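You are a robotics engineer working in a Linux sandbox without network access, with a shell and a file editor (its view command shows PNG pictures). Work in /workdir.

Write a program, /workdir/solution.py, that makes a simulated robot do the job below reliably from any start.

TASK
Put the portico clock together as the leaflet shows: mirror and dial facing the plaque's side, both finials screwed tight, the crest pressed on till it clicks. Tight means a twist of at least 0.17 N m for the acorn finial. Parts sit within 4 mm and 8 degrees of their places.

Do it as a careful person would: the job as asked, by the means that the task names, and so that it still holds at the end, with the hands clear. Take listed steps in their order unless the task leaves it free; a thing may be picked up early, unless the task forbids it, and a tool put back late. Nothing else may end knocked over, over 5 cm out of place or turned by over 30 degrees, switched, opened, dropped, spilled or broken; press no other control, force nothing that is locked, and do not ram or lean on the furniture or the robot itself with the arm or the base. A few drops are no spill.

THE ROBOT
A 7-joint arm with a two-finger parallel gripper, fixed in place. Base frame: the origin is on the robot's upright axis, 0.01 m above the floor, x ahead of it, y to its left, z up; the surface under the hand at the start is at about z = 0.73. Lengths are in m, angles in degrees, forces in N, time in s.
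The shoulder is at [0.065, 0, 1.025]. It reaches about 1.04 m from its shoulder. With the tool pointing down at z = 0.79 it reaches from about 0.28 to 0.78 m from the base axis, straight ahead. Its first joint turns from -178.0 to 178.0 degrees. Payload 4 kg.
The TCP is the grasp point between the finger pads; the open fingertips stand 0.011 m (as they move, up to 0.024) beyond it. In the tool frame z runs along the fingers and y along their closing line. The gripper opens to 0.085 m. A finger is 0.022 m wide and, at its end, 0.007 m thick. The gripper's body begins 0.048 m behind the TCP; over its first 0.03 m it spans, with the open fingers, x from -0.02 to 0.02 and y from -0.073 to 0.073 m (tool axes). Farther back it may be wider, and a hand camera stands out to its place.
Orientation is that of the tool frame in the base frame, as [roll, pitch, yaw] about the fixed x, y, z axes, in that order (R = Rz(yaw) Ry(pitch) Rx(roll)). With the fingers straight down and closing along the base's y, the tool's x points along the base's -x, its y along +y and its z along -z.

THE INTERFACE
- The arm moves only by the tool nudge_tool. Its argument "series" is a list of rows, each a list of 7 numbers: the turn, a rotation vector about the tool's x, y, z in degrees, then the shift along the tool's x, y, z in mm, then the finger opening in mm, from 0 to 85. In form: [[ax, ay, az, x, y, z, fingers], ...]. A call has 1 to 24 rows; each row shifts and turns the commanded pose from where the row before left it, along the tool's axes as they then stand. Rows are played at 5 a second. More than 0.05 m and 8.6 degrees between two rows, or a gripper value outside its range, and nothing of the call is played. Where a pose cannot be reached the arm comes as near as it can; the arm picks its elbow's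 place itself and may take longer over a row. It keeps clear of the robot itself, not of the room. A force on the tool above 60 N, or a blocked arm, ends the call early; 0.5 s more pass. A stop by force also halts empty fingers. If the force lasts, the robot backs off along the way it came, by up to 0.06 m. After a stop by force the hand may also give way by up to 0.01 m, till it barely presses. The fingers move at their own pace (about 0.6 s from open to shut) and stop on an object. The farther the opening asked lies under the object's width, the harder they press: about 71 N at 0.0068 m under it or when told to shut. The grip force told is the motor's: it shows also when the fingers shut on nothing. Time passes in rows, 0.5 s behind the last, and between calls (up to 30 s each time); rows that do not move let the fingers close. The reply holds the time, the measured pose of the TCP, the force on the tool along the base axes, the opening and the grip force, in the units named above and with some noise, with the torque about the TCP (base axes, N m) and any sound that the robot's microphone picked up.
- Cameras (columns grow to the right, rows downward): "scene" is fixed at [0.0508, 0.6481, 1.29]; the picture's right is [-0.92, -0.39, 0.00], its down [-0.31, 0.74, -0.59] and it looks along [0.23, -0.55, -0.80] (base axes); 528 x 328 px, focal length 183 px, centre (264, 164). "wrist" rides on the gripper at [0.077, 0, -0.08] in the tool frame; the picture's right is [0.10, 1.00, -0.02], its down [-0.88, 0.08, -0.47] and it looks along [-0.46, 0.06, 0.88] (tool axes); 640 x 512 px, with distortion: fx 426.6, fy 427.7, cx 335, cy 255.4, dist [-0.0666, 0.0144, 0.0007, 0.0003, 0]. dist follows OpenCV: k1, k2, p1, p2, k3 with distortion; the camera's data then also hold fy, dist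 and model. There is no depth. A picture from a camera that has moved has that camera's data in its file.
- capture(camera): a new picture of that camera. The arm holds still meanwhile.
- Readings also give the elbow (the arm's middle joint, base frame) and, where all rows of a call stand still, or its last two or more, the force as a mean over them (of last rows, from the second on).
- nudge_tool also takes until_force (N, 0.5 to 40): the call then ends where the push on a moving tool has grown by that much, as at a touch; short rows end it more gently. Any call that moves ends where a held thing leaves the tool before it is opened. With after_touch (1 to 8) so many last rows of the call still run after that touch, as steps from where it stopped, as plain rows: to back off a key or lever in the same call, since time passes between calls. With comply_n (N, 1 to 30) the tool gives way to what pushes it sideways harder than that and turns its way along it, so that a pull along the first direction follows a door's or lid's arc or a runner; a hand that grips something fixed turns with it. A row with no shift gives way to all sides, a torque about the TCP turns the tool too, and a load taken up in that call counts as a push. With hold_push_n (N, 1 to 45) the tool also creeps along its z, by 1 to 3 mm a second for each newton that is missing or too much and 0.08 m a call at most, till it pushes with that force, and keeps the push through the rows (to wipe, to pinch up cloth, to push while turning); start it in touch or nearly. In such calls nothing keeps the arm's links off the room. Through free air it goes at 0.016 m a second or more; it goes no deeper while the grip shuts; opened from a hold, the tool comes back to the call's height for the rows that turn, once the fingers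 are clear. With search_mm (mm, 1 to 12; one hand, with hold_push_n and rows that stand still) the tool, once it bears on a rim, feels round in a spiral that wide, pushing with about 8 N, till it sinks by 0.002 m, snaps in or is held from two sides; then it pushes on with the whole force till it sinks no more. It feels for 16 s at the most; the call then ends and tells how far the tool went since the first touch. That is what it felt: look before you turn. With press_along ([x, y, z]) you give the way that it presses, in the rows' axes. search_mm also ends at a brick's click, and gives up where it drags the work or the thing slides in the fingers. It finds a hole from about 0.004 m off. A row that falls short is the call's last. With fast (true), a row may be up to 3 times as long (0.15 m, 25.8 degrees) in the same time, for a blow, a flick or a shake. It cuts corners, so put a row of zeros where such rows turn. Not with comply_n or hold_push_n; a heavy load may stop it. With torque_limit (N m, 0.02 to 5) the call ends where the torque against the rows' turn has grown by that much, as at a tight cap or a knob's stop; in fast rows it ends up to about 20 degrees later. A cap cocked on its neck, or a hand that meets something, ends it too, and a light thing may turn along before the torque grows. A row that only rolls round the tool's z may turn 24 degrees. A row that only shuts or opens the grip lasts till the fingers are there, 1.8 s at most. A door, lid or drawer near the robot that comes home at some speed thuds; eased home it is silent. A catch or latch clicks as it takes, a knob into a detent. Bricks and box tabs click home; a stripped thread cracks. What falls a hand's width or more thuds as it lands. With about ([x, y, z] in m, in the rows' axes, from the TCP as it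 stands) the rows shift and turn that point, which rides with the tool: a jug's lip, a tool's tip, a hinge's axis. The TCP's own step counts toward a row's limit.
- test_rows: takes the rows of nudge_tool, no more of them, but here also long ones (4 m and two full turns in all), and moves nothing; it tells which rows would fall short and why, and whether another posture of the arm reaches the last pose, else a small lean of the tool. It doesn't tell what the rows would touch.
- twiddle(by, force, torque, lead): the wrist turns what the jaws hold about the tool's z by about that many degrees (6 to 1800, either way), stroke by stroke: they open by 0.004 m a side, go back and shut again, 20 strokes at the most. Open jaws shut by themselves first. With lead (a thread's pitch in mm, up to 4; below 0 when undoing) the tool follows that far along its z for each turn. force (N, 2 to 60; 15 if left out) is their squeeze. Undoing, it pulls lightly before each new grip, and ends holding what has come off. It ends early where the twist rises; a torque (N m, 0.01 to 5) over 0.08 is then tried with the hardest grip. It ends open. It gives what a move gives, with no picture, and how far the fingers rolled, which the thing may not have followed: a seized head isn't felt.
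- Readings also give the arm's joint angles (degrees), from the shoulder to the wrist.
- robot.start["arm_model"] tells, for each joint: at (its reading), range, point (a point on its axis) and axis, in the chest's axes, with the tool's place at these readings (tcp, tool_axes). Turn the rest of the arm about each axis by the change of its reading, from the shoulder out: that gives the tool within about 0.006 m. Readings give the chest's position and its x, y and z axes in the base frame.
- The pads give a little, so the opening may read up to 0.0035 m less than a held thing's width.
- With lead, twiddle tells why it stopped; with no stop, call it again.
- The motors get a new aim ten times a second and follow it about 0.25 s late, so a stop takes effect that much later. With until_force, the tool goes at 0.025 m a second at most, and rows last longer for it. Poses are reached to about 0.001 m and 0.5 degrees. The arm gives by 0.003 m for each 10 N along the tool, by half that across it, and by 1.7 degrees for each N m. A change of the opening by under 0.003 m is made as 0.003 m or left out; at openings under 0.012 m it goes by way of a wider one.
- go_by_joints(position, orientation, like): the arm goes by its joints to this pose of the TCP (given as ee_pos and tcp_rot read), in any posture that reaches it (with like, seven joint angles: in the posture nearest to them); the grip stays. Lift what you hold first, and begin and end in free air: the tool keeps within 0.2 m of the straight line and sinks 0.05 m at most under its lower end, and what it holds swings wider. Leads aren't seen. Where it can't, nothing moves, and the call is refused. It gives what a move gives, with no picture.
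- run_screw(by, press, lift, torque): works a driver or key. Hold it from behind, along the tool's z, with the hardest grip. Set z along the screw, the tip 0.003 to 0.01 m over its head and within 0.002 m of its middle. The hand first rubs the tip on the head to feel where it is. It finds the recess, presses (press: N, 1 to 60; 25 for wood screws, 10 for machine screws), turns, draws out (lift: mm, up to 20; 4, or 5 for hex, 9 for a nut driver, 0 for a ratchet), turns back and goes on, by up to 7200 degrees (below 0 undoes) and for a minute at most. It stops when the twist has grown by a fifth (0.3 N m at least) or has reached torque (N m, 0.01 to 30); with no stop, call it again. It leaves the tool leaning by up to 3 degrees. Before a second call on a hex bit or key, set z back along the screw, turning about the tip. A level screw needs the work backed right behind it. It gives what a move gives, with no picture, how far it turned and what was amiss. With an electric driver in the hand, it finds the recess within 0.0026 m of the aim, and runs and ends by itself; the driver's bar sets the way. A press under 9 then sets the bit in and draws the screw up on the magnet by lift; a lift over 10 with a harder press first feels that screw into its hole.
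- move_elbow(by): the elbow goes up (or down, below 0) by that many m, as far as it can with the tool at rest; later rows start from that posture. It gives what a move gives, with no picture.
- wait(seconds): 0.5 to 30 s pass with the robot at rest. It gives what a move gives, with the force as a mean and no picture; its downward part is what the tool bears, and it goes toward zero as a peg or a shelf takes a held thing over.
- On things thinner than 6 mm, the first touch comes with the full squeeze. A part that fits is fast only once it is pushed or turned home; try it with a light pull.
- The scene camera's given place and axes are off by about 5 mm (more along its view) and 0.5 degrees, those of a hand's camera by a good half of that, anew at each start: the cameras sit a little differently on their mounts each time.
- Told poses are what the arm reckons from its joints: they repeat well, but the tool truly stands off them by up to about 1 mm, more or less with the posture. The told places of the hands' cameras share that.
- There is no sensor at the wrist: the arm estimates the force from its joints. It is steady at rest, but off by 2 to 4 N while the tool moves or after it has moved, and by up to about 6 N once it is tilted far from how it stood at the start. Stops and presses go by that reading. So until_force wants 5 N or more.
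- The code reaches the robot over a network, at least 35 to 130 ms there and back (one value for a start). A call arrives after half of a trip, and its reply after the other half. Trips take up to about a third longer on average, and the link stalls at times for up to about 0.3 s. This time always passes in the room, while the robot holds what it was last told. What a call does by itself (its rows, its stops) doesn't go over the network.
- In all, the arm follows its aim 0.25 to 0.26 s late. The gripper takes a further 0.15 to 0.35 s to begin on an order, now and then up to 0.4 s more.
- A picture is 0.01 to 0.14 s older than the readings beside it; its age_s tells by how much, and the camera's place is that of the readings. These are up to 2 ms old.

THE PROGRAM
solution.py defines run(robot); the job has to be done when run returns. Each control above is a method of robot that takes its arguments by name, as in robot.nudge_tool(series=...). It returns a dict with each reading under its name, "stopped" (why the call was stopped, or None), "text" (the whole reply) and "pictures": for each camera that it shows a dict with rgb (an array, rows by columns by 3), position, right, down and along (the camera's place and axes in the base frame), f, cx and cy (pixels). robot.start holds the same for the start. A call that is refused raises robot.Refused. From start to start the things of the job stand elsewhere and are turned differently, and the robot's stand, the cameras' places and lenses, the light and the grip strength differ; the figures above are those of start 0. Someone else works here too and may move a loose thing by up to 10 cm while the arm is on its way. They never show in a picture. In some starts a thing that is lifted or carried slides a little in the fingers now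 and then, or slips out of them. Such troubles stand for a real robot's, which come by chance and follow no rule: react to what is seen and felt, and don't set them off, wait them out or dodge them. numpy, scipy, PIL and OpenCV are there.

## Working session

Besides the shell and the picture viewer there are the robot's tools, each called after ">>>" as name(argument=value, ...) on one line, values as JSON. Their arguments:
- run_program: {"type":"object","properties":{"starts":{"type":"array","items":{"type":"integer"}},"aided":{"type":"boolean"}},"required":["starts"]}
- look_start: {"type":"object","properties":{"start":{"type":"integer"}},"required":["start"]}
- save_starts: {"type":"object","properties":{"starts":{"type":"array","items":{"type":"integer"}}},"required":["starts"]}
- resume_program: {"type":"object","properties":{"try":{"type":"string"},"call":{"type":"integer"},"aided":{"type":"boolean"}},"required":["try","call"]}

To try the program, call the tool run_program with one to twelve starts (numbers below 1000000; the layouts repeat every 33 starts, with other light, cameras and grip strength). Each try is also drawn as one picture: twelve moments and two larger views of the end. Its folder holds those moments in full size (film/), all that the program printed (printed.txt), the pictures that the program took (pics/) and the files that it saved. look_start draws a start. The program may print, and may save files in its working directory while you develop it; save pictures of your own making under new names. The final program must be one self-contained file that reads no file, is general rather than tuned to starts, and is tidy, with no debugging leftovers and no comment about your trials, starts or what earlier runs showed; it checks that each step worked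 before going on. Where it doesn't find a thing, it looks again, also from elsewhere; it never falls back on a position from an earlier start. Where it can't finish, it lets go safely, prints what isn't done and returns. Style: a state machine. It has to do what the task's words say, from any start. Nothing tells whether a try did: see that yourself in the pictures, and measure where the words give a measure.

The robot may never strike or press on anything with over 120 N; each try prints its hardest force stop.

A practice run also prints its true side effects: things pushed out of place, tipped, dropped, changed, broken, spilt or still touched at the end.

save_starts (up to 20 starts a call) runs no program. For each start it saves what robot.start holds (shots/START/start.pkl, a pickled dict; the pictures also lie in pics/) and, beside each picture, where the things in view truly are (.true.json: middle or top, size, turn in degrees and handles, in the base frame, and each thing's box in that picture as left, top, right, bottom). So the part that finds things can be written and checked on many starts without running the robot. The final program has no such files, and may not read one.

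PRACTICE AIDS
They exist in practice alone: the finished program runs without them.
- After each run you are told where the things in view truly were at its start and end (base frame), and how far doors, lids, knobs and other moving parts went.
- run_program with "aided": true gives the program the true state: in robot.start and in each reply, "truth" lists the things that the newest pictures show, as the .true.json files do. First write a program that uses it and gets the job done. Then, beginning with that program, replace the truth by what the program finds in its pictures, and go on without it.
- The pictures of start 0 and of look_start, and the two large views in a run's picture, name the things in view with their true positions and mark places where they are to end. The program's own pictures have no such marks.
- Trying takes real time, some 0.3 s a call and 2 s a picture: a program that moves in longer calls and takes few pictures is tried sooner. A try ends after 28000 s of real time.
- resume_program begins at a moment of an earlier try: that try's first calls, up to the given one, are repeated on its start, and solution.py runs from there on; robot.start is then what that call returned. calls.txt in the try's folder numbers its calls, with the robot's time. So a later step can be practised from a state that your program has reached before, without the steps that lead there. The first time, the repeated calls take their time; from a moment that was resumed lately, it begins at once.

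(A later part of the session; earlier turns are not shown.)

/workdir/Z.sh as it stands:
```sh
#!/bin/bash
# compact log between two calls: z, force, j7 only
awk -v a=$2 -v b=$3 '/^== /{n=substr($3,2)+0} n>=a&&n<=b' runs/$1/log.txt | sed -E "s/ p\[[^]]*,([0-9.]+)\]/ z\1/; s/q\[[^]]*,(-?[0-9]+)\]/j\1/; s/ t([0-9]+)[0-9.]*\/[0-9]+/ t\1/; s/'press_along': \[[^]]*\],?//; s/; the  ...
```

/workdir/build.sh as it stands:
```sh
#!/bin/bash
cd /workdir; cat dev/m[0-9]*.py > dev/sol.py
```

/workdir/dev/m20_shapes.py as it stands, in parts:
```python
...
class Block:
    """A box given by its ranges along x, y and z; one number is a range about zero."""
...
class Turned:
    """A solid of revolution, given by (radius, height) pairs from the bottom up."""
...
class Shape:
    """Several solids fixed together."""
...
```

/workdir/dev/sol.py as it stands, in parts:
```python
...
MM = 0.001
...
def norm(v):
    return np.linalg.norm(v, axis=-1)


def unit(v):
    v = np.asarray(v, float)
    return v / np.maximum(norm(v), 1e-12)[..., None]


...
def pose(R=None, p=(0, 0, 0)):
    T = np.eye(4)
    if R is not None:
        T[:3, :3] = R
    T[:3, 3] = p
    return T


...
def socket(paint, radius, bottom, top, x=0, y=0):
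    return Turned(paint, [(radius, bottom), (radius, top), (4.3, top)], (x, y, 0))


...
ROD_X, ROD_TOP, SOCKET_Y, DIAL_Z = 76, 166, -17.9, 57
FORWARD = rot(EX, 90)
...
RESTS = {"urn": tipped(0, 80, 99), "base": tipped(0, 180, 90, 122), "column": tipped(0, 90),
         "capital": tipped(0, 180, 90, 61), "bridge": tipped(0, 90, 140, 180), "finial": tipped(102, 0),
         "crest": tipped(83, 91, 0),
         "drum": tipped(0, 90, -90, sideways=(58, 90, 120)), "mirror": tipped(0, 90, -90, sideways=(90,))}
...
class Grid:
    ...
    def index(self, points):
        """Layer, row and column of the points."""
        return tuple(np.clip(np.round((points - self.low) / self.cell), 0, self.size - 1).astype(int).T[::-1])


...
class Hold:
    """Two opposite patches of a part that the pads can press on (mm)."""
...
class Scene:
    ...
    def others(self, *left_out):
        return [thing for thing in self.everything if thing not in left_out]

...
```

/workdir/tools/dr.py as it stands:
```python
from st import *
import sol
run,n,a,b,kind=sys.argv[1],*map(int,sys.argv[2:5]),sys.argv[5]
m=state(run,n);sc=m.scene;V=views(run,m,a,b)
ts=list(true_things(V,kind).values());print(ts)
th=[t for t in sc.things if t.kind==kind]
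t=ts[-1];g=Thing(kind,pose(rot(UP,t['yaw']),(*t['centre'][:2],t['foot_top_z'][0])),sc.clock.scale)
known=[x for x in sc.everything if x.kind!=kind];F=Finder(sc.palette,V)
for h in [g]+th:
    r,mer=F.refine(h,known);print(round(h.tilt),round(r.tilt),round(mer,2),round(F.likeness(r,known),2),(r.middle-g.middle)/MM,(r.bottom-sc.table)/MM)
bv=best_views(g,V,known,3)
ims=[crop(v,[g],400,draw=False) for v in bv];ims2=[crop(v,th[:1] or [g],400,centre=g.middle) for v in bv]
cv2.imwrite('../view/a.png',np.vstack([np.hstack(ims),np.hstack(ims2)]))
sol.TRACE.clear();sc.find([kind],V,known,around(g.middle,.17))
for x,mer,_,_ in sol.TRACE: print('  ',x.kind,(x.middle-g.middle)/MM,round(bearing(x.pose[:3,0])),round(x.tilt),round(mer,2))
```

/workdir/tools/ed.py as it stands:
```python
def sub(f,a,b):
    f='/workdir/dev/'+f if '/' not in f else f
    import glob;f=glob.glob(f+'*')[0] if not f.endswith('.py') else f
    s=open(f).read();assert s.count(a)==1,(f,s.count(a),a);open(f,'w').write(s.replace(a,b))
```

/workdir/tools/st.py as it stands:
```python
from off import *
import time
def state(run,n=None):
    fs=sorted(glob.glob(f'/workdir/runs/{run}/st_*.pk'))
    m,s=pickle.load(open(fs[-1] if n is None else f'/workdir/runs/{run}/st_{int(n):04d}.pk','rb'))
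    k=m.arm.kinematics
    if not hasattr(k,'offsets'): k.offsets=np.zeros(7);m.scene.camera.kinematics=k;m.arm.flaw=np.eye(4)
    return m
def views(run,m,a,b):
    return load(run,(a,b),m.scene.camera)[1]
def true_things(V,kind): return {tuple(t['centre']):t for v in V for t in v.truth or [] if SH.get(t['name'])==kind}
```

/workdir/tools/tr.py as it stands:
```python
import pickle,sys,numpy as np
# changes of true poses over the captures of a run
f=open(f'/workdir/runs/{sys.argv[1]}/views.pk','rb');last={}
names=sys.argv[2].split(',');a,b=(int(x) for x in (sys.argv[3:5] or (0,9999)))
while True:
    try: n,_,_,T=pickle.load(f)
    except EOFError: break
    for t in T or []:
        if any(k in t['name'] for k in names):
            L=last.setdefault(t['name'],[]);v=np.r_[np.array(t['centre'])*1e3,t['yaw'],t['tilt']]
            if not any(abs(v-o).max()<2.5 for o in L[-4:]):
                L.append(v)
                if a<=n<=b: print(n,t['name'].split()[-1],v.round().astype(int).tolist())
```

```bash
cd /workdir; cat dev/m32_colour.py; sed -n '/^class Finder/,$p' dev/m36_find.py
```

```text
# ------------------------------------------------------------------------------------------------
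# Colours
# ------------------------------------------------------------------------------------------------
# Mean and spread of log(red / green), log(green / blue) and log(green), against the grey fingers.
PAINTS = {
    "dark": ((0.0, -0.07, 0.1), (0.04, 0.05, 0.35)),
    "pale": ((0.07, 0.02, 1.0), (0.07, 0.06, 0.3)),
    "brass": ((0.29, 0.85, 0.6), (0.12, 0.22, 0.5)),
    "wood": ((0.22, 0.31, 0.7), (0.05, 0.09, 0.3)),
    "blue": ((-0.15, -0.75, 0.1), (0.22, 0.2, 0.3)),
    "brown": ((0.32, 0.21, -0.3), (0.08, 0.13, 0.25)),
    "grass": ((-0.3, 0.65, 0.5), (0.12, 0.2, 0.35)),
}
CHANNELS = (*PAINTS, "table")
# What each paint may pass for in a picture.
LOOKS = {paint: np.float32([also.get(channel, channel == paint) for channel in CHANNELS]) for paint, also in {
    "dark": {"pale": 0.4}, "pale": {"dark": 0.4}, "brass": {"wood": 0.6}, "wood": {"brass": 0.6, "brown": 0.4},
    "ground": {"table": 1, "wood": 1, "brown": 0.7}, "blue": {}, "brown": {"dark": 0.3}, "glass": {channel: 0.5 for channel in CHANNELS if channel != "brown"},
}.items()}


class Palette:
    """Tells the paints apart in the light of this start."""

    def __init__(self, views):
        core = np.ones((41, 41), np.uint8)
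        fingers = [view.rgb[cv2.erode(np.uint8(view.finger_mask), core) > 0] for view in views]
        self.grey = np.median(np.concatenate(fingers), axis=0)
        tones = np.concatenate([self.tones(view.rgb[~view.finger_mask][::37]) for view in views])
        reddish = tones[:, 0] > 0.18  # as the table's wood is, unlike the leaflet and the lawn
        counts, *edges = np.histogram2d(*tones[:, :2].T, bins=75, range=[(-1.5, 1.5)] * 2, weights=0.1 + reddish)
        peak = np.unravel_index(ndimage.gaussian_filter(counts, 1).argmax(), counts.shape)
        common = tones[norm((tones[:, :2] - [edge[i] + 0.02 for edge, i in zip(edges, peak)]) / (0.12, 0.2)) < 1]
        self.paints = [*PAINTS.values(), (np.median(common, axis=0), (0.06, max(0.05, common[:, 1].std()), 0.25))]

    def tones(self, rgb):
        tones = np.log((rgb + 8.0) / (self.grey + 8)) @ [[1, 0, 0], [-1, 1, 1], [0, -1, 0]]
        glaring = rgb[..., 0] > 235
        tones[glaring, 0] = np.maximum(tones[glaring, 0], 0.25 * tones[glaring, 1])
        return np.float32(tones.clip([-0.6, -1, -3], [1.4, 1.05, 3]))

    @functools.lru_cache(24)
    def shares(self, view):
        """How likely each paint is (0 to 255), for every second pixel."""
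        tones = self.tones(cv2.pyrDown(view.rgb))
        odds = np.stack([(1 + (((tones - np.float32(mean)) / np.float32(spread)) ** 2).sum(-1) / 7) ** -5
                         / np.prod(spread) for mean, spread in self.paints], -1)
        shares = np.uint8(255 * odds / (odds.sum(-1, keepdims=True) + 0.3))
        shares[view.finger_mask[::2, ::2]] = 0
        return shares

    def at(self, view, points):
        column, row = (view.project(points) / 2).round().astype(int).T
        return self.shares(view)[row, column] / 255

    def likeness(self, thing, views, others):
        """How well the thing's colours fill its outline and end there, and how much table or wood is around."""
        points, normals, paints = thing.shape.skin
        halo = points + 6 * MM * normals
        inside, outside = np.zeros((2, len(points), len(CHANNELS) + 1))
        for view in views:
            eye = thing.local(view.eye)
            facing = thing.shape.facing(eye) * in_sight(thing.placed(points), view, others)
            beside = (paints != "glass") & in_sight(thing.placed(halo), view, others)
            beside[beside] = ~thing.shape.hides(2 * halo[beside] - eye, eye)
            for sums, spots, weight in ((inside, points, facing), (outside, halo, beside * 1.0)):
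                sums[weight > 0, :-1] += weight[weight > 0, None] * self.at(view, thing.placed(spots[weight > 0]))
                sums[:, -1] += weight
        total = 0
        for paint in set(paints):
            within, around = inside[paints == paint].sum(0), outside[paints == paint].sum(0)
            total += np.maximum(within - around * within[-1] / (around[-1] + 1), 0)[:-1] @ LOOKS[paint]
        ground = (outside[:, :-1] @ LOOKS["ground"]).sum() / (outside[:, -1].sum() + 1)
        return total / (inside[:, -1].sum() + 1e-9), ground


class Finder:
    """Finds things in a set of views."""

    def __init__(self, palette, views, hints=()):
        self.palette, self.views, self.hints = palette, views, hints

    def likeness(self, thing, others):
        likeness, ground = self.palette.likeness(thing, best_views(thing, self.views, others, 3), others)
        return likeness - max(0, 1 - ground / 0.25)

    def refine(self, guess, others, reach=8):
        """Fit a thing as it rests, or leaning on another where that fits clearly better; add its merit."""
        views = best_views(guess, self.views, others, 4)
        growth, rise = 0.02 * (guess.kind not in RESTS), 5 * MM * (guess.kind == "plinth")
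        thing, support = fit(guess, views, others, [5 * MM, 5 * MM, rise, 0, 0, 0.2, growth], reach)
        for up in RESTS.get(guess.kind, ()):
            if 3 < angle_between(up, guess.up) < 25:
                other = fit(thing.rested(up, thing.bottom), views, others, [5 * MM, 5 * MM, 0, 0, 0, 0.2, 0], reach)
                thing, support = max((thing, support), other, key=lambda fitted: fitted[1])
        rolls = guess.kind == "drum" and abs(guess.up[0]) > 0.5
        if rolls or guess.kind == "bridge" or (guess.kind in RESTS and any(touch(thing, other) for other in others)):
            leaning, better = fit(thing, views, others, [5 * MM] * 3 + [0.2] * 3 + [0], reach)
            if better > support + 0.05 and (guess.kind == "bridge" or angle_between(leaning.pose[2, :3], thing.pose[2, :3]) > 6):
                thing, support = leaning, better - 0.05
        return thing, (support + self.likeness(thing, others)) / 2

    def propped(self, thing, others):
        """Fit a small part at any tilt, as when it has fallen against another thing; add its merit."""
        views = best_views(thing, self.views, others, 3)
        turns = Rotation.from_quat(np.random.default_rng(0).normal(size=(60, 4))).as_rotvec()
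        thing, support = max((fit(varied(thing, [0, 0, 0, *turn, 0]), views, others, [5 * MM] * 3 + [0.3] * 3 + [0])
                              for turn in turns), key=lambda fitted: fitted[1] - norm(fitted[0].middle - thing.middle) / 0.1)
        return thing, (support + self.likeness(thing, others) - 0.15) / 2 * any(touch(thing, other) for other in others)

    def raised(self, thing, others, table):
        """Fit a flat part with any side raised, as when it lies partly on another thing; add its merit."""
        views, fits = best_views(thing, self.views, others, 3), []
        for turn, side, slope in itertools.product((0, math.pi), range(0, 360, 45), (0.15, 0.45)):
            guess = varied(varied(thing, [0, 0, 0, 0, 0, turn, 0]), [0, 0, 0, *slope * heading(side), 0])
            guess = guess.moved(pose(None, (thing.bottom - guess.bottom) * UP))
            fits.append(fit(guess, views, others, [5 * MM] * 3 + [0.2] * 3 + [0], 16))
        fitted, support = max(fits, key=lambda fitted: fitted[1] - norm(fitted[0].middle - thing.middle) / 0.3)
        return fitted, (support + self.likeness(fitted, others) - 0.08) / 2 * (fitted.bottom > table - 4 * MM)

    def rolled(self, drum, others, levels):
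        """Fit the drum at any turn about its dial's axis, which its outline hardly shows; add its merit."""
        views, hub = best_views(drum, self.views, others, 3), pose(None, DIAL_Z * drum.scale * MM * UP)
        free = [5 * MM] * 3 + [0.2] * 3 + [0]
        drum, _ = fit(drum, views, others, free, 16)
        drum, _ = max((fit(drum.at(drum.pose @ hub @ pose(rot(EY, turn)) @ inv(hub)), views, others, free)
                       for turn in range(0, 360, 10)), key=lambda fitted: fitted[1])
        up, level = min(itertools.product(tipped(0, 90, -90), levels),
                        key=lambda rest: angle_between(rest[0], drum.up) + abs(rest[1] - drum.bottom))
        resting = angle_between(up, drum.up) < 5 and abs(level - drum.bottom) < 5 * MM
        drum, merit = self.refine(drum.rested(up, level) if resting else drum, others)
        return drum, merit - 0.04 * (not resting)

    def faced(self, mirror, others):
        """The mirror with its pane on the right side: that face is brighter than its own rim."""
        x, z = (axis.ravel() for axis in np.meshgrid(np.linspace(-38, 38, 9), np.linspace(26, 106, 9)))
        rim, votes = (abs(x) > 37) | (z > 105), 0
        for view in best_views(mirror, self.views, others, 8):
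            side = unit(view.eye - mirror.middle) @ mirror.pose[:3, 1]
            points = mirror.placed(np.c_[x, 0 * x + math.copysign(3, side), z] * MM)
            seen = in_sight(points, view, others)
            if seen.mean() > 0.5 and seen[rim].any():
                light = np.log(sample(np.float32(view.rgb), view.project(points)[None])[0, :, 1] + 8)
                votes += side ** 3 * (0.17 - np.median(light[seen & ~rim]) + np.percentile(light[seen & rim], 30))
        if votes < 0:
            mirror, _ = self.refine(mirror.at(mirror.pose @ pose(rot(UP, 180))), others)
        before = next((hint for hint in self.hints if hint.kind == "mirror"), None)
        if before and mirror.up[1] > 0.7:  # face down, its ends look alike: the foot is the one nearer to where it was
            other = varied(mirror, [0, 0, 0, *math.pi * mirror.pose[:3, 1], 0])
            return min(mirror, other, key=lambda option: gap(option.pose, before.pose)[0])
        return mirror

    def candidates(self, kind, scale, volume, supports, known, count):
        """Fitted things of one kind, with their merits."""
        guesses = {hint: 0 for hint in self.hints if hint.kind == kind}
        shape = next((hint.shape for hint in guesses), None)
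        for (rank, up), (level, region) in itertools.product(enumerate(RESTS.get(kind, [UP])), supports):
            for place in volume.places(Thing(kind, pose(turning(up, UP)), scale, shape), level, region, count + 2):
                for turn in (0,) if kind in (*ROUND, "capital", "bridge") and abs(up[2]) > 0.99 else (0, math.pi):
                    guesses[varied(place, [0, 0, 0, 0, 0, turn, 0])] = 0.07 * (rank > 0)
        ranks = {guess: self.likeness(guess, known) - rarity for guess, rarity in guesses.items()
                 if not any(overlap(guess, thing, 0.3) for thing in known)}
        ranks = {guess: rank for guess, rank in ranks.items() if rank > 0.1}
        found = []
        for _ in range(min(len(ranks), count + 4)):
            guess = max(ranks, key=ranks.get)
            ranks = {other: rank - 0.15 * (norm(other.middle - guess.middle) < 18 * MM)
                     for other, rank in ranks.items() if other is not guess}
            thing, merit = self.refine(guess, known, 16 if guess.radius > 0.05 else 8)
            found.append((thing, merit - guesses[guess]))
        found.sort(key=lambda option: -option[1])
        best, merit = found[0] if found else (None, 0)
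        levels = [level for level, _ in supports]
        if kind in ("mirror", "bridge") and merit < 0.5:
            found += [self.raised(thing, known, min(levels)) for thing, merit in found[:3] if merit > 0.2]
        if shape and 0.25 < merit < 0.55 and best.radius < 0.035 and any(touch(best, other, 8 * MM) for other in known):
            found.append(self.propped(best, known))
        if kind == "drum" and merit > 0.25:
            found.append(self.rolled(best, known, levels))
        return found

    def find(self, kinds, scale, volume, table, region, known):
        """Things of these kinds (a kind may be named twice) on the table or on the known things."""
        kinds, things = list(kinds), list(known)
        for thing in things:
            volume.claim(thing)
        for group in LOOK_ALIKES:
            supports = [(table + level, region) for level in LEVELS.get(group[0], (0,))]
            if group[0] in RESTS:
                supports += [(deck.pose[2, 3] + DECKS[deck.kind] * deck.scale, deck.middle + (deck.cloud - deck.middle) * 1.2)
                             for thing in things for deck in (thing, *thing.mounted) if deck.kind in DECKS]
            count = sum(kind in group for kind in kinds) + 1
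            options = [option for kind in group if kind in kinds
                       for option in self.candidates(kind, scale, volume, supports, things, count)]
            for thing, merit in sorted(options, key=lambda option: -option[1]):
                TRACE.append((thing, merit, 0, 0))  #DEV
                if merit > 0.4 and thing.kind in kinds and not any(overlap(thing, other) for other in things):
                    kinds.remove(thing.kind)
                    things.append(self.faced(thing, things) if thing.kind == "mirror" else thing)
                    volume.claim(thing)
        return things[len(known):]


TRACE = []  #DEV
```

```bash
cd /workdir/tools; python3 dr.py 031_start165 497 497 512 drum 2>&1 | cut -c1-400
```

```text
[{'name': 'clock drum', 'centre': [0.719, 0.161, 0.785], 'size': [0.078, 0.037, 0.11], 'yaw': 123.0, 'tilt': 0, 'foot_top_z': [0.73, 0.84]}]
0 0 0.33 0.25 [ 0.94 -1.28  0.  ] -0.4053700162464091
0 0 0.35 0.26 [ 0.81 -1.32  0.41] -2.220446049250313e-13
   drum [-1.03  7.22 15.41] 121 0 0.21
   drum [ 1.18 -0.17  0.41] 154 0 0.18
   drum [ -0.75 125.33 -21.57] -84 90 0.11
   drum [-46.1  100.91 -14.2 ] 12 120 0.11
   drum [ 20.6  129.75 -21.57] 61 90 0.11
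   drum [-21.35 123.86 -21.23] 98 90 0.07
```

View /workdir/view/a.png

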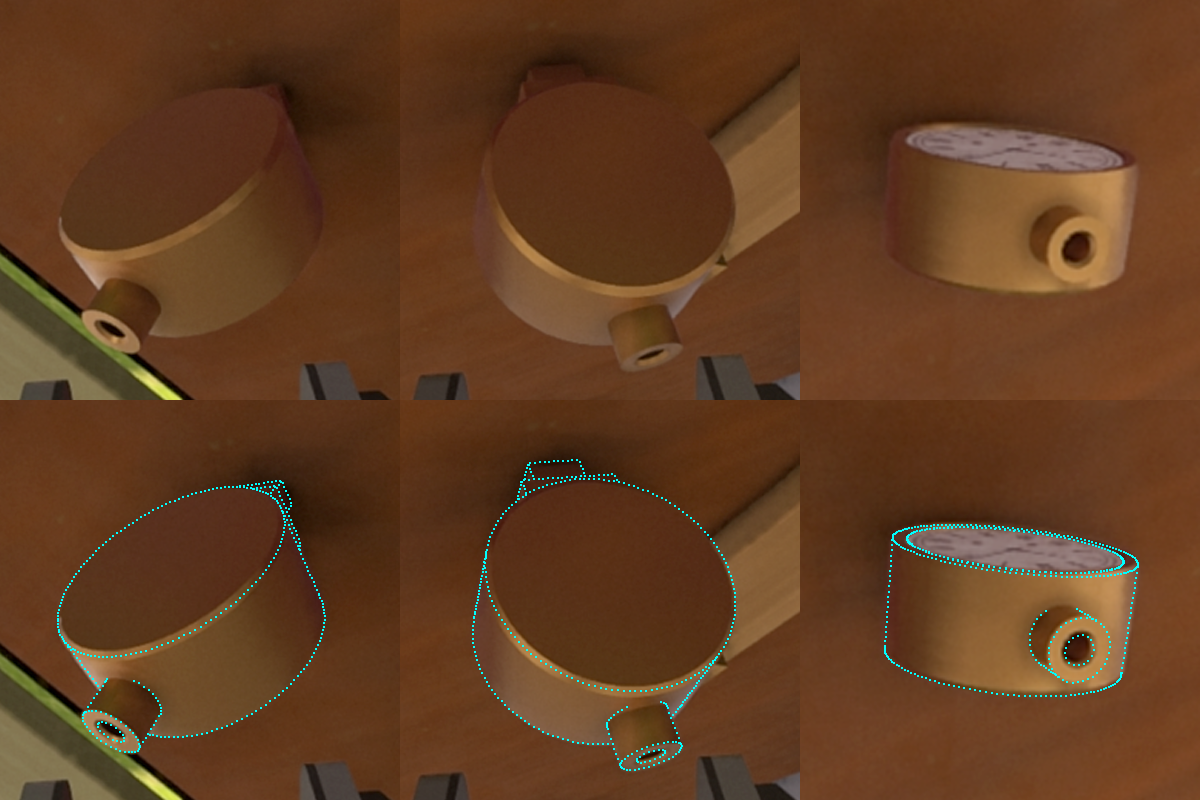

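```bash
cd /workdir; cat dev/m34_fit.py; grep -n -A8 '"drum":' dev/m22_parts.py | head -40; sed -n '/^class View/,$p' dev/m30_camera.py
```

```text
# ------------------------------------------------------------------------------------------------
# Fitting shapes to the edges in pictures
# ------------------------------------------------------------------------------------------------
def in_sight(points, view, others):
    """Which of the points the picture shows, past the fingers and the other things."""
    back = inv(view.tool)
    seen = view.camera.shows(view.project(points))
    seen &= ~view.fingers.hides(apply(back, points), apply(back, view.eye))
    for other in [*others, *view.held]:
        seen &= ~other.hides(points, view.eye)
    return seen


class Outline:
    """A thing's edges in one view, and the picture's edges found across them."""

    def __init__(self, thing, view, others, reach):
        self.view = view
        per_pixel = norm(view.eye - thing.middle) / view.camera.focal[0]
        points, directions = thing.shape.edges(thing.local(view.eye), 4 * per_pixel)
        seen = in_sight(thing.placed(points), view, others)
        self.points, directions = points[seen], directions[seen]
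        self.pixels = view.project(thing.placed(self.points))
        along = unit(view.project(thing.placed(self.points + 0.1 * MM * directions)) - self.pixels)
        self.normals = along[:, ::-1] * [1, -1]
        if seen.any():
            self.find_edges(along, reach)

    def find_edges(self, along, reach):
        steps = np.arange(-reach - 2, reach + 3.0)
        lines = self.pixels[:, None] + steps[:, None] * self.normals[:, None]
        image = np.float32(self.view.rgb)
        profile = np.mean([sample(image, lines + t * along[:, None]) for t in (-1.5, -0.5, 0.5, 1.5)], 0)
        change = norm(profile[:, 2:] - profile[:, :-2])
        before, here, after = change[:, :-2], change[:, 1:-1], change[:, 2:]
        self.offsets = steps[2:-2] + 0.5 * (before - after) / np.minimum(before - 2 * here + after, -1e-3)
        contrast = here / (norm(profile[:, 2:-2]) + 60)
        self.strength = np.clip((contrast - 0.03) / 0.12, 0, 1.5) * ((here >= before) & (here > after))

    def shifts(self, thing):
        return ((self.view.project(thing.placed(self.points)) - self.pixels) * self.normals).sum(1)

    def match(self, thing, tolerance):
        """Pair each point with the picture's likeliest edge; return how well each is borne out."""
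        nearness = np.exp(-0.5 * ((self.offsets - self.shifts(thing)[:, None]) / tolerance) ** 2)
        best = np.arange(len(nearness)), (self.strength * nearness).argmax(1)
        self.target, strength = self.offsets[best], np.minimum(self.strength[best], 1)
        self.weight = np.sqrt(strength) * (nearness[best] > 0.02)
        return strength * nearness[best]

    def misses(self, thing):
        return (self.shifts(thing) - self.target) * self.weight


def outlines(thing, views, others, reach):
    found = [Outline(thing, view, others, reach) for view in views]
    return [outline for outline in found if len(outline.points)]


def varied(thing, x, axes=np.eye(3)):
    """The thing shifted by x[:3], turned by x[3:6] about its middle and grown by x[6]."""
    pivot = pose(axes, thing.middle)
    return replace(thing, pose=pivot @ small_motion(x) @ inv(pivot) @ thing.pose, scale=thing.scale * (1 + x[6]))


def fit(thing, views, others, spread, reach=8, axes=np.eye(3)):
    """Move the thing till its edges lie on the pictures'; also tell which share of them does."""
    found = []
    for span in (reach, reach // 2, 3) if reach > 7 else (reach, 3):
        found = outlines(thing, views, others, span)
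        if not found:
            return thing, 0.0
        for tolerance in (span / 2, span / 3, span / 4):
            for outline in found:
                outline.match(thing, tolerance)

            def misses(x, start=thing):
                moved = varied(start, x, axes)
                return np.concatenate([outline.misses(moved) for outline in found])

            thing = varied(thing, solve(misses, spread, 1.5 * tolerance, rounds=2), axes)
    return thing, float(np.concatenate([outline.match(thing, 0.8) for outline in found]).mean())


def refit(thing, view, others, shift, turn=0):
    """Correct a resting thing's place by one picture, which tells nothing along the line of sight."""
    fitted, support = fit(thing, [view], others, [shift, shift, 0, 0, 0, turn, 0])
    sight = unit(thing.middle - view.eye)
    return fitted.moved(pose(None, (thing.middle - fitted.middle) @ sight * sight)), support


35:    "drum": Shape(
36-        Block("brass", 9, 4.9, (0, 13.4)), Block("brass", 15.8, 11.8, (13.4, 22.5)),
37-        Turned("brass", [(0, -17.4), (37.5, -17.4), (37.5, 17.4), (33.1, 17.4)], (0, 0, DIAL_Z), FORWARD),
38-        Turned("pale", [(33.1, 17.5), (0, 17.5)], (0, 0, DIAL_Z), FORWARD), socket("brass", 9.2, 94, 107)),
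39-    "crest": Shape(Turned("pale", [(0, 0), (3.8, 0), (3.8, 10.4), (9.5, 10.4), (9.5, 13.5), (5, 13.5), (5, 16.4),
40-                                     (10, 21), (11.4, 27), (9.5, 34), (5.4, 40), (0.5, 44.3)])),
41-    "mirror holder": Shape(
42-        Block("wood", 100, 35, (0, 15)), Block("wood", (-85.6, 3.6), 8.3, (15, 35)),
43-        Block("dark", (-81.2, -0.8), 3.2, (35, 35)), socket("wood", 10.6, 15, 27, x=65)),
--
62:         "drum": tipped(0, 90, -90, sideways=(58, 90, 120)), "mirror": tipped(0, 90, -90, sideways=(90,))}
63-
64-
65-@dataclass(frozen=True)
66-class Step:
67-    """A part's place on the plinth (mm), and the height at which it meets its rod or socket."""
68-
69-    kind: str
70-    seat: tuple
class View:
    """A picture of the wrist camera, with the state of the hand."""

    def __init__(self, picture, camera, joints, opening):
        self.camera, self.joints = camera, joints
        self.rgb = np.asarray(picture["rgb"], np.uint8)
        self.told_tool = told_pose(picture) @ inv(camera.told_mount)
        self.fingers = Shape(*hand_shape(opening).solids[:8])
        self.held = []  # the part in the fingers, if it is only in the way of the view
        self.place()

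    def place(self):
        """Work out where the tool and the camera truly stood."""
        self.tool = self.camera.kinematics.flaw(self.joints) @ self.told_tool
        self.pose = self.tool @ self.camera.mount

    @property
    def eye(self):
        return self.pose[:3, 3]

    def project(self, points):
        return self.camera.pixels(apply(inv(self.pose), points))

    def mask(self, hulls):
        mask = np.zeros(self.rgb.shape[:2], np.uint8)
        for hull in hulls:
            cv2.fillConvexPoly(mask, cv2.convexHull(self.project(hull).round().astype(np.int32)), 1)
        return mask

    def covered_by(self, things):
        ahead = [thing for thing in things if apply(inv(self.pose), thing.middle)[2] > thing.radius]
        return self.mask(thing.placed(thing.shape.hull) for thing in ahead) > 0

    def finger_mask(self):
        hulls = [apply(self.tool, list(itertools.product(*zip(block.low, block.high)))) for block in self.fingers.solids]
        hulls += [part.placed(part.shape.hull) for part in self.held]
        return cv2.dilate(self.mask(hulls), np.ones((21, 21), np.uint8)) > 0

    def features(self):
        grey = cv2.cvtColor(self.rgb, cv2.COLOR_RGB2GRAY)
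        spots, looks = cv2.SIFT_create(1200, contrastThreshold=0.015).detectAndCompute(
            grey, np.uint8(~self.finger_mask))
        if not spots:
            return np.zeros((0, 3)), np.zeros((0, 128))
        order = np.argsort([-spot.response for spot in spots])
        pixels = np.array([spot.pt for spot in spots])[order] - 0.25
        return self.camera.rays(pixels), unit(looks[order]).astype(np.float32)


def sample(image, pixels):
    """The image's values at pixels given as a two-dimensional array of (column, row)."""
    return cv2.remap(image, pixels.astype(np.float32), None, cv2.INTER_LINEAR,
                     borderMode=cv2.BORDER_REPLICATE)
```

```bash
cd /workdir/tools; sed -n '/^class Turned/,/^class Shape/p' ../dev/m20_shapes.py; cat > ch.py <<'E'
from st import *
def drum(r,c,f,h=17.4,ri=33.1):
    prof=[(0,-h)]+([(r-c,-h),(r,-h+c)] if c else [(r,-h)])+([(r,h-f),(r-f,h)] if f else [(r,h)])+[(ri,h)]
    return Shape(Block("brass", 9, 4.9, (0, 13.4)), Block("brass", 15.8, 11.8, (13.4, 22.5)),Turned("brass",prof,(0,0,DIAL_Z),FORWARD),Turned("pale", [(ri, h+.1), (0, h+.1)], (0, 0, DIAL_Z), FORWARD), socket("brass", 9.2, 94, 107))
data=[]
for s in (165,166,167,168,169,170,171,174):
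    run=f'031_start{s}';L=open(f'../runs/{run}/log.txt').read()
    a=[int(x) for x in re.findall(r'== CHOOSE @(\d+).*\nPLAN drum',L)][:2]
    m=state(run,a[0]);V=views(run,m,a[0],a[1])[:3];th=[t for t in m.scene.things if t.kind=='drum'][0]
    ot=m.scene.others(th);th,_=fit(th,V,ot,[5*MM,5*MM,0,0,0,.2,0],16);data.append((th,V,ot))
for p in [(37.5,0,0),(37.5,1.5,0),(37.5,2,0),(37.5,2.5,0),(37.5,2,1),(37.5,2,2),(38,2,2),(38,2,1.5),(38,2,2,17.8),(38,2,1,17.8)]:
    sh=drum(*p);r=[fit(replace(th,shape=sh),V,ot,[5*MM,5*MM,MM,0,0,.2,0])[1] for th,V,ot in data];print(p,np.round(r,2),round(np.mean(r),3))
E
python3 ch.py
```

```text
class Turned:
    """A solid of revolution, given by (radius, height) pairs from the bottom up."""

    def __init__(self, paint, profile, at=(0, 0, 0), turn=None):
        self.paint = paint
        self.frame = pose(turn, np.array(at) * MM)
        self.r, self.z = np.array(profile, float).T * MM
        side = np.diff(self.z) > 0.3 * MM
        self.r0, self.z0, self.z1 = self.r[:-1][side], self.z[:-1][side], self.z[1:][side]
        self.slope = np.diff(self.r)[side] / np.diff(self.z)[side]

    @staticmethod
    def spokes(radius, spacing):
        angles = 2 * np.pi * midpoints(max(2 * np.pi * radius / spacing, 8), 1)
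        return np.c_[np.cos(angles), np.sin(angles), 0 * angles]

    def distance(self, points):
        z = points[:, 2]
        outward = norm(points[:, :2]) - np.interp(z, self.z, self.r)
        return np.maximum(outward, np.maximum(self.z[0] - z, z - self.z[-1]))

    def hides(self, points, eye):
        ray = eye - points + 1e-12
        z, rise = points[:, 2:], ray[:, 2:]
        a, b = (self.z0 + SKIN / 5 - z) / rise, (self.z1 - SKIN / 5 - z) / rise
        enter, leave = np.maximum(np.minimum(a, b), 0), np.minimum(np.maximum(a, b), 1)
        radius, growth = self.r0 - SKIN + self.slope * (z - self.z0), self.slope * rise
        A = (ray[:, :2] ** 2).sum(1, keepdims=True) - growth ** 2
        B = (ray[:, :2] * points[:, :2]).sum(1, keepdims=True) - radius * growth
        C = (points[:, :2] ** 2).sum(1, keepdims=True) - radius ** 2
        t = np.array([enter, leave, np.clip(-B / (A + 1e-18), enter, leave)])
        return ((((A * t + 2 * B) * t + C).min(0) < 0) & (enter < leave)).any(1)

    def edges(self, eye, spacing):
        """Points on the sharp rims and on the outline seen from `eye`, and their directions."""
        dr, dz = np.diff(self.r), np.diff(self.z)
        sharp = np.r_[True, abs(np.diff(np.arctan2(dz + 1e-9, dr))) > 0.7, True]
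        rows = []
        for i in np.flatnonzero(self.r > 1.5 * MM):
            out = self.spokes(self.r[i], spacing)
            if not sharp[i]:
                facing = np.outer(dz[i - 1:i + 1], out @ eye - self.r[i]).T - dr[i - 1:i + 1] * (eye[2] - self.z[i])
                out = out[facing.prod(1) < 0]
            rows.append(np.c_[self.r[i] * out + self.z[i] * UP, -out[:, 1], out[:, 0], out[:, 2]])
        for r0, z0, z1, slope in zip(self.r0, self.z0, self.z1, self.slope):
            cosine = (r0 + slope * (eye[2] - z0)) / (math.hypot(eye[0], eye[1]) + 1e-9)
            rise = midpoints((z1 - z0) * math.hypot(1, slope), spacing)[:, None] * (z1 - z0)
            for side in (1, -1) if abs(cosine) < 1 else ():
                out = heading(bearing(eye) + side * math.degrees(math.acos(cosine)))
                along = (slope * out + UP) / math.hypot(1, slope)
                rows.append(np.c_[(r0 + slope * rise) * out + (z0 + rise) * UP, 0 * rise + along])
        return np.concatenate(rows)

    def surface(self, spacing):
        """Points on the surface and their normals."""
        rows = []
        for r, z, dr, dz in zip(self.r, self.z, np.diff(self.r), np.diff(self.z)):
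            for t in midpoints(math.hypot(dr, dz), spacing):
                out = self.spokes(r + t * dr, spacing)
                rows.append(np.c_[(r + t * dr) * out + (z + t * dz) * UP, unit(dz * out - dr * UP)])
        return np.concatenate(rows)


class Shape:
(37.5, 0, 0) [0.42 0.51 0.59 0.52 0.59 0.59 0.63 0.64] 0.562
(37.5, 1.5, 0) [0.46 0.52 0.56 0.54 0.57 0.6  0.64 0.68] 0.572
(37.5, 2, 0) [0.48 0.52 0.55 0.55 0.58 0.58 0.61 0.66] 0.566
(37.5, 2.5, 0) [0.39 0.44 0.52 0.52 0.56 0.53 0.56 0.61] 0.517
(37.5, 2, 1) [0.44 0.46 0.51 0.51 0.5  0.55 0.56 0.59] 0.514
(37.5, 2, 2) [0.41 0.45 0.46 0.46 0.38 0.54 0.54 0.58] 0.479
(38, 2, 2) [0.47 0.56 0.5  0.46 0.53 0.6  0.63 0.68] 0.554
(38, 2, 1.5) [0.48 0.55 0.51 0.49 0.53 0.6  0.63 0.67] 0.56
(38, 2, 2, 17.8) [0.51 0.58 0.54 0.47 0.52 0.63 0.62 0.66] 0.564
(38, 2, 1, 17.8) [0.55 0.64 0.61 0.52 0.57 0.64 0.64 0.67] 0.603
```

```bash
cd /workdir/tools; python3 - <<'E'
s=open('ch.py').read()
s=s[:s.index('for p in [(37.5,0,0)')]+'''
def sc(p):
    sh=drum(*p);return [fit(replace(th,shape=sh),V,ot,[5*MM,5*MM,MM,0,0,.2,0],4)[1] for th,V,ot in data]
p=[38,2,1,17.8,33.1];best=np.mean(sc(p))
for it in range(3):
  for i,d in itertools.product(range(5),(.3,-.3,.15,-.15)):
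    q=list(p);q[i]+=d;r=np.mean(sc(q))
    if r>best: p,best=q,r
  print(np.round(p,2),round(best,3))
print(np.round(sc(p),2));p[2]=0;print(np.round(sc(p),2))
'''
open('ch.py','w').write(s)
E
python3 ch.py
```

```text
[38.    2.15  0.85 17.95 33.55] 0.606
[38.    2.    1.   17.95 33.55] 0.611
[38.    2.    1.   17.95 33.55] 0.611
[0.55 0.68 0.63 0.54 0.57 0.64 0.61 0.68]
[0.5  0.65 0.59 0.54 0.52 0.61 0.58 0.63]
```

```bash
cd /workdir/tools; cat > e1.py <<'E'
from ed import sub
sub('m22','''Turned("brass", [(0, -17.4), (37.5, -17.4), (37.5, 17.4), (33.1, 17.4)], (0, 0, DIAL_Z), FORWARD),
        Turned("pale", [(33.1, 17.5), (0, 17.5)]''','''Turned("brass", [(0, -18), (36, -18), (38, -16), (38, 17), (37, 18), (33.5, 18)], (0, 0, DIAL_Z), FORWARD),
        Turned("pale", [(33.5, 18.1), (0, 18.1)]''')
sub('m52','Hold(35.5, (30, 90), 20','Hold(36, (30, 90), 20')
sub('m52','Hold(75.5, (52, 62)','Hold(76, (52, 62)')
sub('m36','''                if merit > 0.4 and thing.kind in kinds and''','''                if merit > self.least_merit(thing) and thing.kind in kinds and''')
sub('m36','''    def find(self, kinds, scale, volume''','''    def least_merit(self, thing):
        """A large part that lies where it is expected needs less proof: polished brass may mirror the table."""
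        expected = any(hint.kind == thing.kind and norm(hint.middle - thing.middle) < 8 * MM for hint in self.hints)
        return 0.3 if expected and thing.kind in RESTS and thing.radius > 0.05 else 0.4

    def find(self, kinds, scale, volume''')
sub('m60','''                face_on = abs(unit(eye - thing.middle) @ thing.pose[:3, 1]) * (thing.kind in ("mirror", "drum"))
''','''                behind = unit(eye - thing.middle) @ thing.pose[:3, 1]
                face_on = {"mirror": abs(behind), "drum": max(-behind, behind / 2)}.get(thing.kind, 0)
''')
E
python3 e1.py; cd ..; ./build.sh; ./Z.sh 031_start172 340 347 150; ./Z.sh 031_start172 452 478 150; cd tools; python3 tr.py 031_start172 "acorn finial" 330 480 | cut -c1-160 | tail -22
```

```text
== LIFT @343
  #344 nudge7 {uf: 20} t826 z0.7889 F[0.7,0.3,-0.6] M-0.19 w22.4/89 j88 
== CARRY @344
  #345 nudge24  t830 z0.9299 F[-2.1,1.1,0.3] M-0.11 w10.4/0 j60 heard: thud | stopped in row 15: the held thing left the tool
TROUBLE CARRY the part slipped out of the fingers
== RECOVER @345
  #346 nudge2  t831 z0.9298 F[-1.84,1.58,-0.03] M-0.12 w10.4/0 j60 
== LET_GO @346
  #347 nudge11 {uf: 15} t833 z0.9796 F[-1.2,0.2,0.2] M-0.15 w10.4/0 j59 
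  #348 nudge3  t835 z1.0211 F[-0.5,0.8,0.4] M-0.13 w10.4/0 j63 
  #350 nudge21  t840 z0.9672 F[0.4,2.0,-0.2] M-0.07 w10.4/0 j18 
  #352 nudge24  t845 z0.9241 F[-0.8,0.9,0.9] M-0.16 w10.4/0 j40 
  #353 nudge7  t848 z0.9635 F[1.3,0.2,-0.5] M-0.12 w10.4/0 j39 
clock 0.61 [0.5,0.1,0.0,0.0,0.0,0.0]
== LIFT @459
  #460 nudge7 {uf: 20} t1234 z0.7868 F[-0.4,2.4,-2.5] M-0.57 w22.4/89 j2 
== CARRY @460
  #461 nudge5  t1236 z0.9168 F[1.3,1.4,-0.5] M-0.23 w22.4/90 j6 
  #462 go_by  t1240 z0.836 F[-0.1,0.6,-0.3] M-0.11 w22.4/90 j31 
  REFUSED go_by_joints it found no way there; nothing moved
  #463 go_by  t1242 z0.8521 F[-2.4,0.4,0.4] M-0.33 w22.4/89 j43 
  REFUSED go_by_joints it found no way there; nothing moved
  #464 go_by  t1243 z0.8751 F[0.8,0.8,-0.3] M-0.31 w22.4/90 j50 
  REFUSED go_by_joints it found no way there; nothing moved
  REFUSED go_by_joints it found no way there; nothing moved
  #465 go_by  t1244 z0.883 F[1.0,0.6,0.0] M-0.3 w22.4/90 j51 
  REFUSED go_by_joints it found no way there; nothing moved
  REFUSED go_by_joints it found no way there; nothing moved
  REFUSED go_by_joints it found no way there; nothing moved
  #466 nudge2  t1246 z0.917 F[-1.4,0.7,1.2] M-0.18 w22.4/90 j54 
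  #467 nudge6  t1247 z0.8132 F[0.0,2.8,1.6] M-0.39 w10.1/0 j46 heard: thud | stopped in row 5: the held thing left the tool
TROUBLE CARRY the part slipped out of the fingers
== RECOVER @467
  #468 nudge2  t1248 z0.8133 F[0.31,0.51,2.31] M-0.19 w10.1/0 j45 heard: thud
== LET_GO @468
  #469 nudge11 {uf: 15} t1251 z0.8632 F[1.7,1.8,1.1] M-0.47 w10.1/0 j49 
  #470 nudge9  t1253 z1.0236 F[0.0,1.6,0.2] M-0.21 w9.7/0 j80 
  #472 nudge22  t1259 z0.9694 F[0.2,-0.7,0.4] M-0.21 w9.7/0 j3 
  #474 nudge24  t1265 z0.9487 F[1.2,1.5,-0.8] M-0.33 w9.7/0 j32 
  #475 nudge2  t1266 z0.9657 F[2.0,0.1,1.1] M-0.06 w9.7/0 j36 
  REFUSED go_by_joints it found no way there; nothing moved
  REFUSED go_by_joints it found no way there; nothing moved
  REFUSED go_by_joints it found no way there; nothing moved
  REFUSED go_by_joints it found no way there; nothing moved
  REFUSED go_by_joints it found no way there; nothing moved
  #476 nudge1  t1267 z0.9656 F[1.9,0.11,1.15] M-0.06 w9.7/0 j36 
clock 0.74 [0.4,-0.9,-0.0,0.0,0.0,-0.2]
== CHOOSE @477
PLAN finial None
== SURVEY @477
  #478 nudge24  t1274 z1.0255 F[-0.3,1.3,0.7] M-0.12 w9.7/0 j-60 
  #479 nudge9  t1276 z1.0906 F[-2.8,0.2,1.1] M-0.04 w9.7/0 j-96 
  #481 nudge6  t1278 z1.0901 F[0.1,1.1,1.8] M-0.17 w9.7/0 j-94 
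  #483 nudge5  t1280 z1.0898 F[-2.4,1.0,0.8] M-0.2 w9.7/0 j-92 
  #485 nudge5  t1283 z1.0904 F[-0.8,-0.4,0.7] M-0.03 w9.7/0 j-89 
  #487 nudge5  t1284 z1.0911 F[-1.4,-0.5,0.8] M-0.03 w9.7/0 j-87 
  #489 nudge5  t1286 z1.0908 F[-1.9,0.9,0.8] M-0.11 w9.7/0 j-85 
  #491 nudge24  t1292 z1.0926 F[1.0,1.1,0.3] M-0.17 w9.7/0 j2 
  #492 nudge21  t1297 z1.0907 F[-0.5,0.5,1.4] M-0.25 w9.7/0 j82 
  #494 nudge6  t1299 z1.091 F[0.0,1.2,0.3] M-0.16 w9.7/0 j80 
  #496 nudge6  t1301 z1.0908 F[0.2,1.7,-1.1] M-0.11 w9.7/0 j79 
  #498 nudge6  t1303 z1.09 F[1.2,2.2,0.1] M-0.08 w9.7/0 j77 
  #499 go_by  t1306 z1.0903 F[0.1,1.8,0.7] M-0.29 w9.7/0 j91 
  #501 nudge7  t1308 z1.0905 F[0.0,0.8,0.3] M-0.35 w9.7/0 j88 
  #503 nudge6  t1310 z1.09 F[2.2,1.4,1.4] M-0.21 w9.7/0 j84 
  #505 nudge15  t1314 z1.0904 F[0.3,0.5,-0.4] M-0.08 w9.7/0 j28 
  #507 nudge8  t1317 z1.0901 F[-0.6,1.3,1.1] M-0.32 w9.7/0 j30 
  #509 nudge9  t1319 z1.0906 F[1.3,3.0,1.0] M-0.11 w9.7/0 j31 
  #511 nudge7  t1322 z1.0906 F[1.2,1.8,-0.1] M-0.22 w9.7/0 j33 
  #513 nudge8  t1324 z1.09 F[-1.0,1.2,1.0] M-0.29 w9.7/0 j34 
  #515 nudge8  t1327 z1.0899 F[0.9,1.8,1.3] M-0.21 w9.7/0 j36 
clock 0.64 [-0.7,0.2,0.0,0.0,0.0,0.0]
  #517 nudge15  t1362 z1.0743 F[-0.5,1.6,0.9] M-0.1 w9.7/0 j30 
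  #519 nudge18  t1367 z1.0447 F[0.2,0.9,-1.1] M-0.17 w9.7/0 j-30 
  #521 nudge24  t1372 z0.9737 F[-0.5,0.4,2.1] M-0.13 w9.7/0 j23 
  #522 nudge20  t1377 z1.0397 F[0.6,0.9,2.3] M-0.41 w9.7/0 j60 
  #524 nudge24  t1384 z0.952 F[-1.0,-1.3,-0.1] M-0.2 w9.7/0 j1 
  #525 nudge16  t1388 z1.0004 F[-0.6,0.6,1.2] M-0.21 w9.7/0 j-44 
  #527 nudge24  t1394 z0.9949 F[-2.3,0.0,1.1] M0.02 w9.7/0 j-6 
  #528 nudge8  t1396 z1.0382 F[-1.5,1.0,2.8] M0.1 w9.7/0 j13 
  #530 nudge21  t1401 z1.0014 F[1.7,0.6,2.1] M-0.26 w9.7/0 j79 
  #532 nudge8  t1405 z1.0124 F[-1.5,1.0,0.4] M0.06 w9.7/0 j119 
  #534 nudge24  t1410 z0.9659 F[0.2,1.6,0.9] M0.26 w9.7/0 j37 
  #535 nudge5  t1412 z0.9593 F[-1.2,1.1,1.2] M-0.14 w9.7/0 j18 
  #537 nudge24  t1418 z0.9564 F[0.3,2.9,-0.7] M-0.04 w9.7/0 j-46 
  #538 nudge2  t1419 z0.9531 F[-0.4,0.9,-0.4] M-0.21 w9.7/0 j-53 
  #539 go_by  t1422 z0.9535 F[0.3,1.2,-0.9] M-0.08 w9.7/0 j-65 
  #541 nudge10  t1426 z1.0065 F[-0.1,0.2,1.1] M-0.18 w9.7/0 j-90 
  #543 nudge24  t1431 z0.9437 F[-0.3,-2.5,2.3] M0.24 w9.7/0 j-39 
  #544 nudge3  t1432 z0.9453 F[0.6,0.5,3.8] M0.03 w9.7/0 j-33 
  #546 nudge24  t1438 z0.9297 F[-0.2,1.7,0.4] M-0.15 w9.7/0 j-64 
  #547 nudge4  t1439 z0.9646 F[1.8,1.7,1.5] M-0.28 w9.7/0 j-68 
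  #549 nudge18  t1446 z1.0103 F[-0.2,1.1,0.7] M-0.1 w9.7/0 j-120 
  #551 nudge24  t1451 z0.9458 F[0.6,0.9,0.3] M-0.23 w9.7/0 j-54 
  #552 nudge6  t1453 z0.9482 F[1.5,1.0,1.2] M-0.08 w9.7/0 j-35 
  #554 nudge24  t1460 z0.9549 F[-0.1,2.1,0.7] M0.03 w9.7/0 j-72 
  #555 nudge1  t1461 z0.967 F[-1.5,1.2,-1.2] M-0.19 w9.7/0 j-74 
missing ['finial'] holders 3
331 finial [187, 470, 747, 162, 0]
349 finial [296, 473, 740, -1, 102]
370 finial [219, 471, 763, 174, 12]
370 finial [623, 420, 740, -114, 102]
376 finial [217, 470, 747, 175, 0]
394 finial [413, 458, 916, 62, 1]
412 finial [412, 458, 895, 28, 0]
414 finial [413, 459, 895, 24, 0]
414 finial [623, 420, 740, -114, 102]
416 finial [413, 459, 895, 19, 0]
418 finial [413, 459, 895, 15, 0]
420 finial [413, 459, 895, 11, 0]
441 finial [39, 568, 756, -84, 102]
447 finial [43, 570, 740, -42, 102]
471 finial [33, 565, 0, 44, 102]
```

```bash
cd /workdir; sed -n '/^class Grid/,/^class Volume/p' dev/m36_find.py; cat tools/plot.py | head -40; grep -n "^== \|^PLAN" runs/031_start172/log.txt | awk -F'@' '{print}' | sed -n '/@42[0-9]/,/@460/p' | cut -c1-110
```

```text
class Grid:
    """A box of cells onto which half-size pictures are laid; rows run along y, columns along x."""

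    def __init__(self, low, high, cell):
        self.low, self.cell = np.asarray(low, float), cell
        self.size = np.ceil((high - self.low) / cell).astype(int)

    def layers(self, views, images):
        """For each level of cells, what every picture shows there."""
        camera = views[0].camera
        lens = np.r_[np.c_[np.diag(camera.focal), camera.centre] / 2, [UP]]
        images = [cv2.undistort(np.uint8(image), lens, camera.dist) for image in images]
        for layer in range(self.size[2]):
            level = pose(np.eye(3) * self.cell, self.low + layer * self.cell * UP)
            yield [cv2.warpPerspective(image, lens @ (inv(view.pose) @ level)[:3, [0, 1, 3]], tuple(self.size[:2]),
                                       flags=cv2.WARP_INVERSE_MAP | cv2.INTER_NEAREST)
                   for view, image in zip(views, images)]

    def area(self, points):
        """The cells of a level that lie among the points."""
        rim = cv2.convexHull(np.int32(np.round((points[:, :2] - self.low[:2]) / self.cell)))
        return cv2.fillConvexPoly(np.zeros(self.size[1::-1], np.uint8), rim, 1) > 0

    def index(self, points):
        """Layer, row and column of the points."""
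        return tuple(np.clip(np.round((points - self.low) / self.cell), 0, self.size - 1).astype(int).T[::-1])


class Surroundings(Grid):
    """The table top, and the space that no picture shows to be empty."""

    def __init__(self, palette, views, table):
        super().__init__((-0.5, -0.6, table), np.array([1.3, 1.3, table + 0.31]), 10 * MM)
        self.palette = palette
        patches, _ = ndimage.label(ndimage.binary_opening(self.showing("table", views), iterations=2))
        self.bare = patches == np.bincount(patches.ravel(), patches.ravel() > 0).argmax()
        self.top = self.centres(self.bare[None])
        self.extent = self.area(self.top) & ~ndimage.binary_dilation(self.showing("grass", views))
        self.tall = np.zeros((0, 3))
        self.see(views)

    def showing(self, channel, views):
        images = [self.palette.shares(view)[..., CHANNELS.index(channel)].copy() for view in views]
        return np.max(next(self.layers(views, images)), axis=0) > 200

    def centres(self, cells):
        return self.low + np.argwhere(cells)[:, ::-1] * self.cell

    def see(self, views):
        self.bare |= self.showing("table", views) & self.extent

    def under(self, things):
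        cells = np.any([self.area(thing.placed(thing.shape.hull)) for thing in things] + [0 * self.bare], axis=0)
        return ndimage.binary_dilation(cells, iterations=2)

    def on_table(self, things):
        return [thing for thing in things if thing.kind not in HOLDERS and thing.bottom < self.low[2] + 8 * MM]

    def carve(self, views, things):
        """Map whatever else stands about: no picture shows the table through it."""
        images = []
        for view in views:
            covered = ndimage.binary_dilation(view.covered_by(things)[::2, ::2], iterations=3)
            images.append(ndimage.grey_opening(np.where(covered, 255, self.palette.shares(view)[..., -1]), 3))
        solid = np.array([np.max(laid, axis=0) < 150 for laid in self.layers(views, images)])
        away = norm(self.centres(solid[:1] | True)[:, :2]).reshape(self.bare.shape)
        solid[0] = ndimage.binary_opening(solid[0] & (self.extent | (away > 0.85)) & (away < 1.15), np.ones((2, 2)))
        solid = np.logical_and.accumulate(solid)
        self.tall = self.centres(solid & ~ndimage.binary_erosion(np.r_[solid[:1], solid])[1:]) + self.cell / 2 * UP

    def clutter(self, things):
        """Points on all that covers the table and is none of the things."""
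        unknown = ~self.bare & ~self.under(things)
        flat = ndimage.binary_opening(unknown & ndimage.binary_erosion(self.extent, iterations=2), np.ones((2, 2)))
        return np.r_[self.tall[unknown[self.index(self.tall)[1:]]], self.centres(flat[None]) + BOARD * UP]

    def floor(self, things):
        """For each cell, how far the table top reaches around it, bare or under things that can move."""
        floor = ndimage.binary_closing(self.bare | (self.under(self.on_table(things)) & self.extent))
        return ndimage.distance_transform_edt(floor) * self.cell


class Volume(Grid):
from st import *
def plot(m,marks=(),centre=None,span=.5,size=450):
    sc=m.scene;c=(centre if centre is not None else sc.clock.middle)[:2];im=np.full((size,size,3),255,np.uint8)
    def px(p): return np.int32(((np.atleast_2d(p)[:,:2]-c)/span*[1,-1]+.5)*size)
    def dots(p,col,r=1):
        for q in px(p): cv2.circle(im,tuple(map(int,q)),r,col,-1)
    S=sc.surroundings;dots(S.centres((S.floor(sc.everything)>0)[None]),(225,235,225),int(size/span*.006))
    cl=S.clutter(sc.everything)
    for lo,col in((0,(200,170,255)),(.03,(120,80,255)),(.1,(0,0,160))): dots(cl[cl[:,2]>sc.table+lo],col,2)
    for t in sc.everything: dots(t.cloud,(60,120,160) if t.kind in HOLDERS else (90,90,90),0)
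    for t,col in zip(marks,[(255,0,0),(0,160,0),(0,160,255)]): dots(t,col,0)
    for t in sc.things: cv2.putText(im,t.kind[:3],tuple(map(int,px(t.middle)[0]+[8,-8])),0,.4,(0,0,0))
    for r in(.4,.53,.7,.85): cv2.circle(im,tuple(map(int,px(sc.kinematics.shoulder)[0])),int(r/span*size),(200,200,120))
    return im
def save(ims,cols=3):
    ims=list(ims)+[255+0*ims[0]]*(-len(ims)%cols)
    cv2.imwrite('/workdir/view/a.png',np.vstack([np.hstack(ims[i:i+cols]) for i in range(0,len(ims),cols)]))
741:== RELEASE @421 cpu254 rss341
744:== CHECK @423 cpu254 rss341
749:== CHOOSE @424 cpu254 rss341
750:PLAN finial ('finial', False, 102, 22, [0.8, 2.0, 2.0, 0.4, 0.0])
758:== CHOOSE @430 cpu258 rss341
759:PLAN finial ('finial', False, 102, 22, [0.8, 2.0, 2.0, 0.4, 0.0])
760:== PICK @430 cpu260 rss341
771:== LIFT @436 cpu260 rss341
773:== CARRY @437 cpu260 rss341
780:== SET_DOWN @441 cpu261 rss341
784:== RELEASE @443 cpu261 rss341
787:== CHOOSE @445 cpu261 rss341
788:PLAN finial ('finial', False, 102, 22, [4.1, 47.0, 43.0, 1.0, 0.3])
794:== CHOOSE @449 cpu262 rss341
795:PLAN finial ('finial', False, 102, 22, [4.2, 47.0, 43.0, 1.0, 0.3])
796:== PICK @449 cpu263 rss341
811:== LIFT @459 cpu264 rss341
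813:== CARRY @460 cpu264 rss341
```

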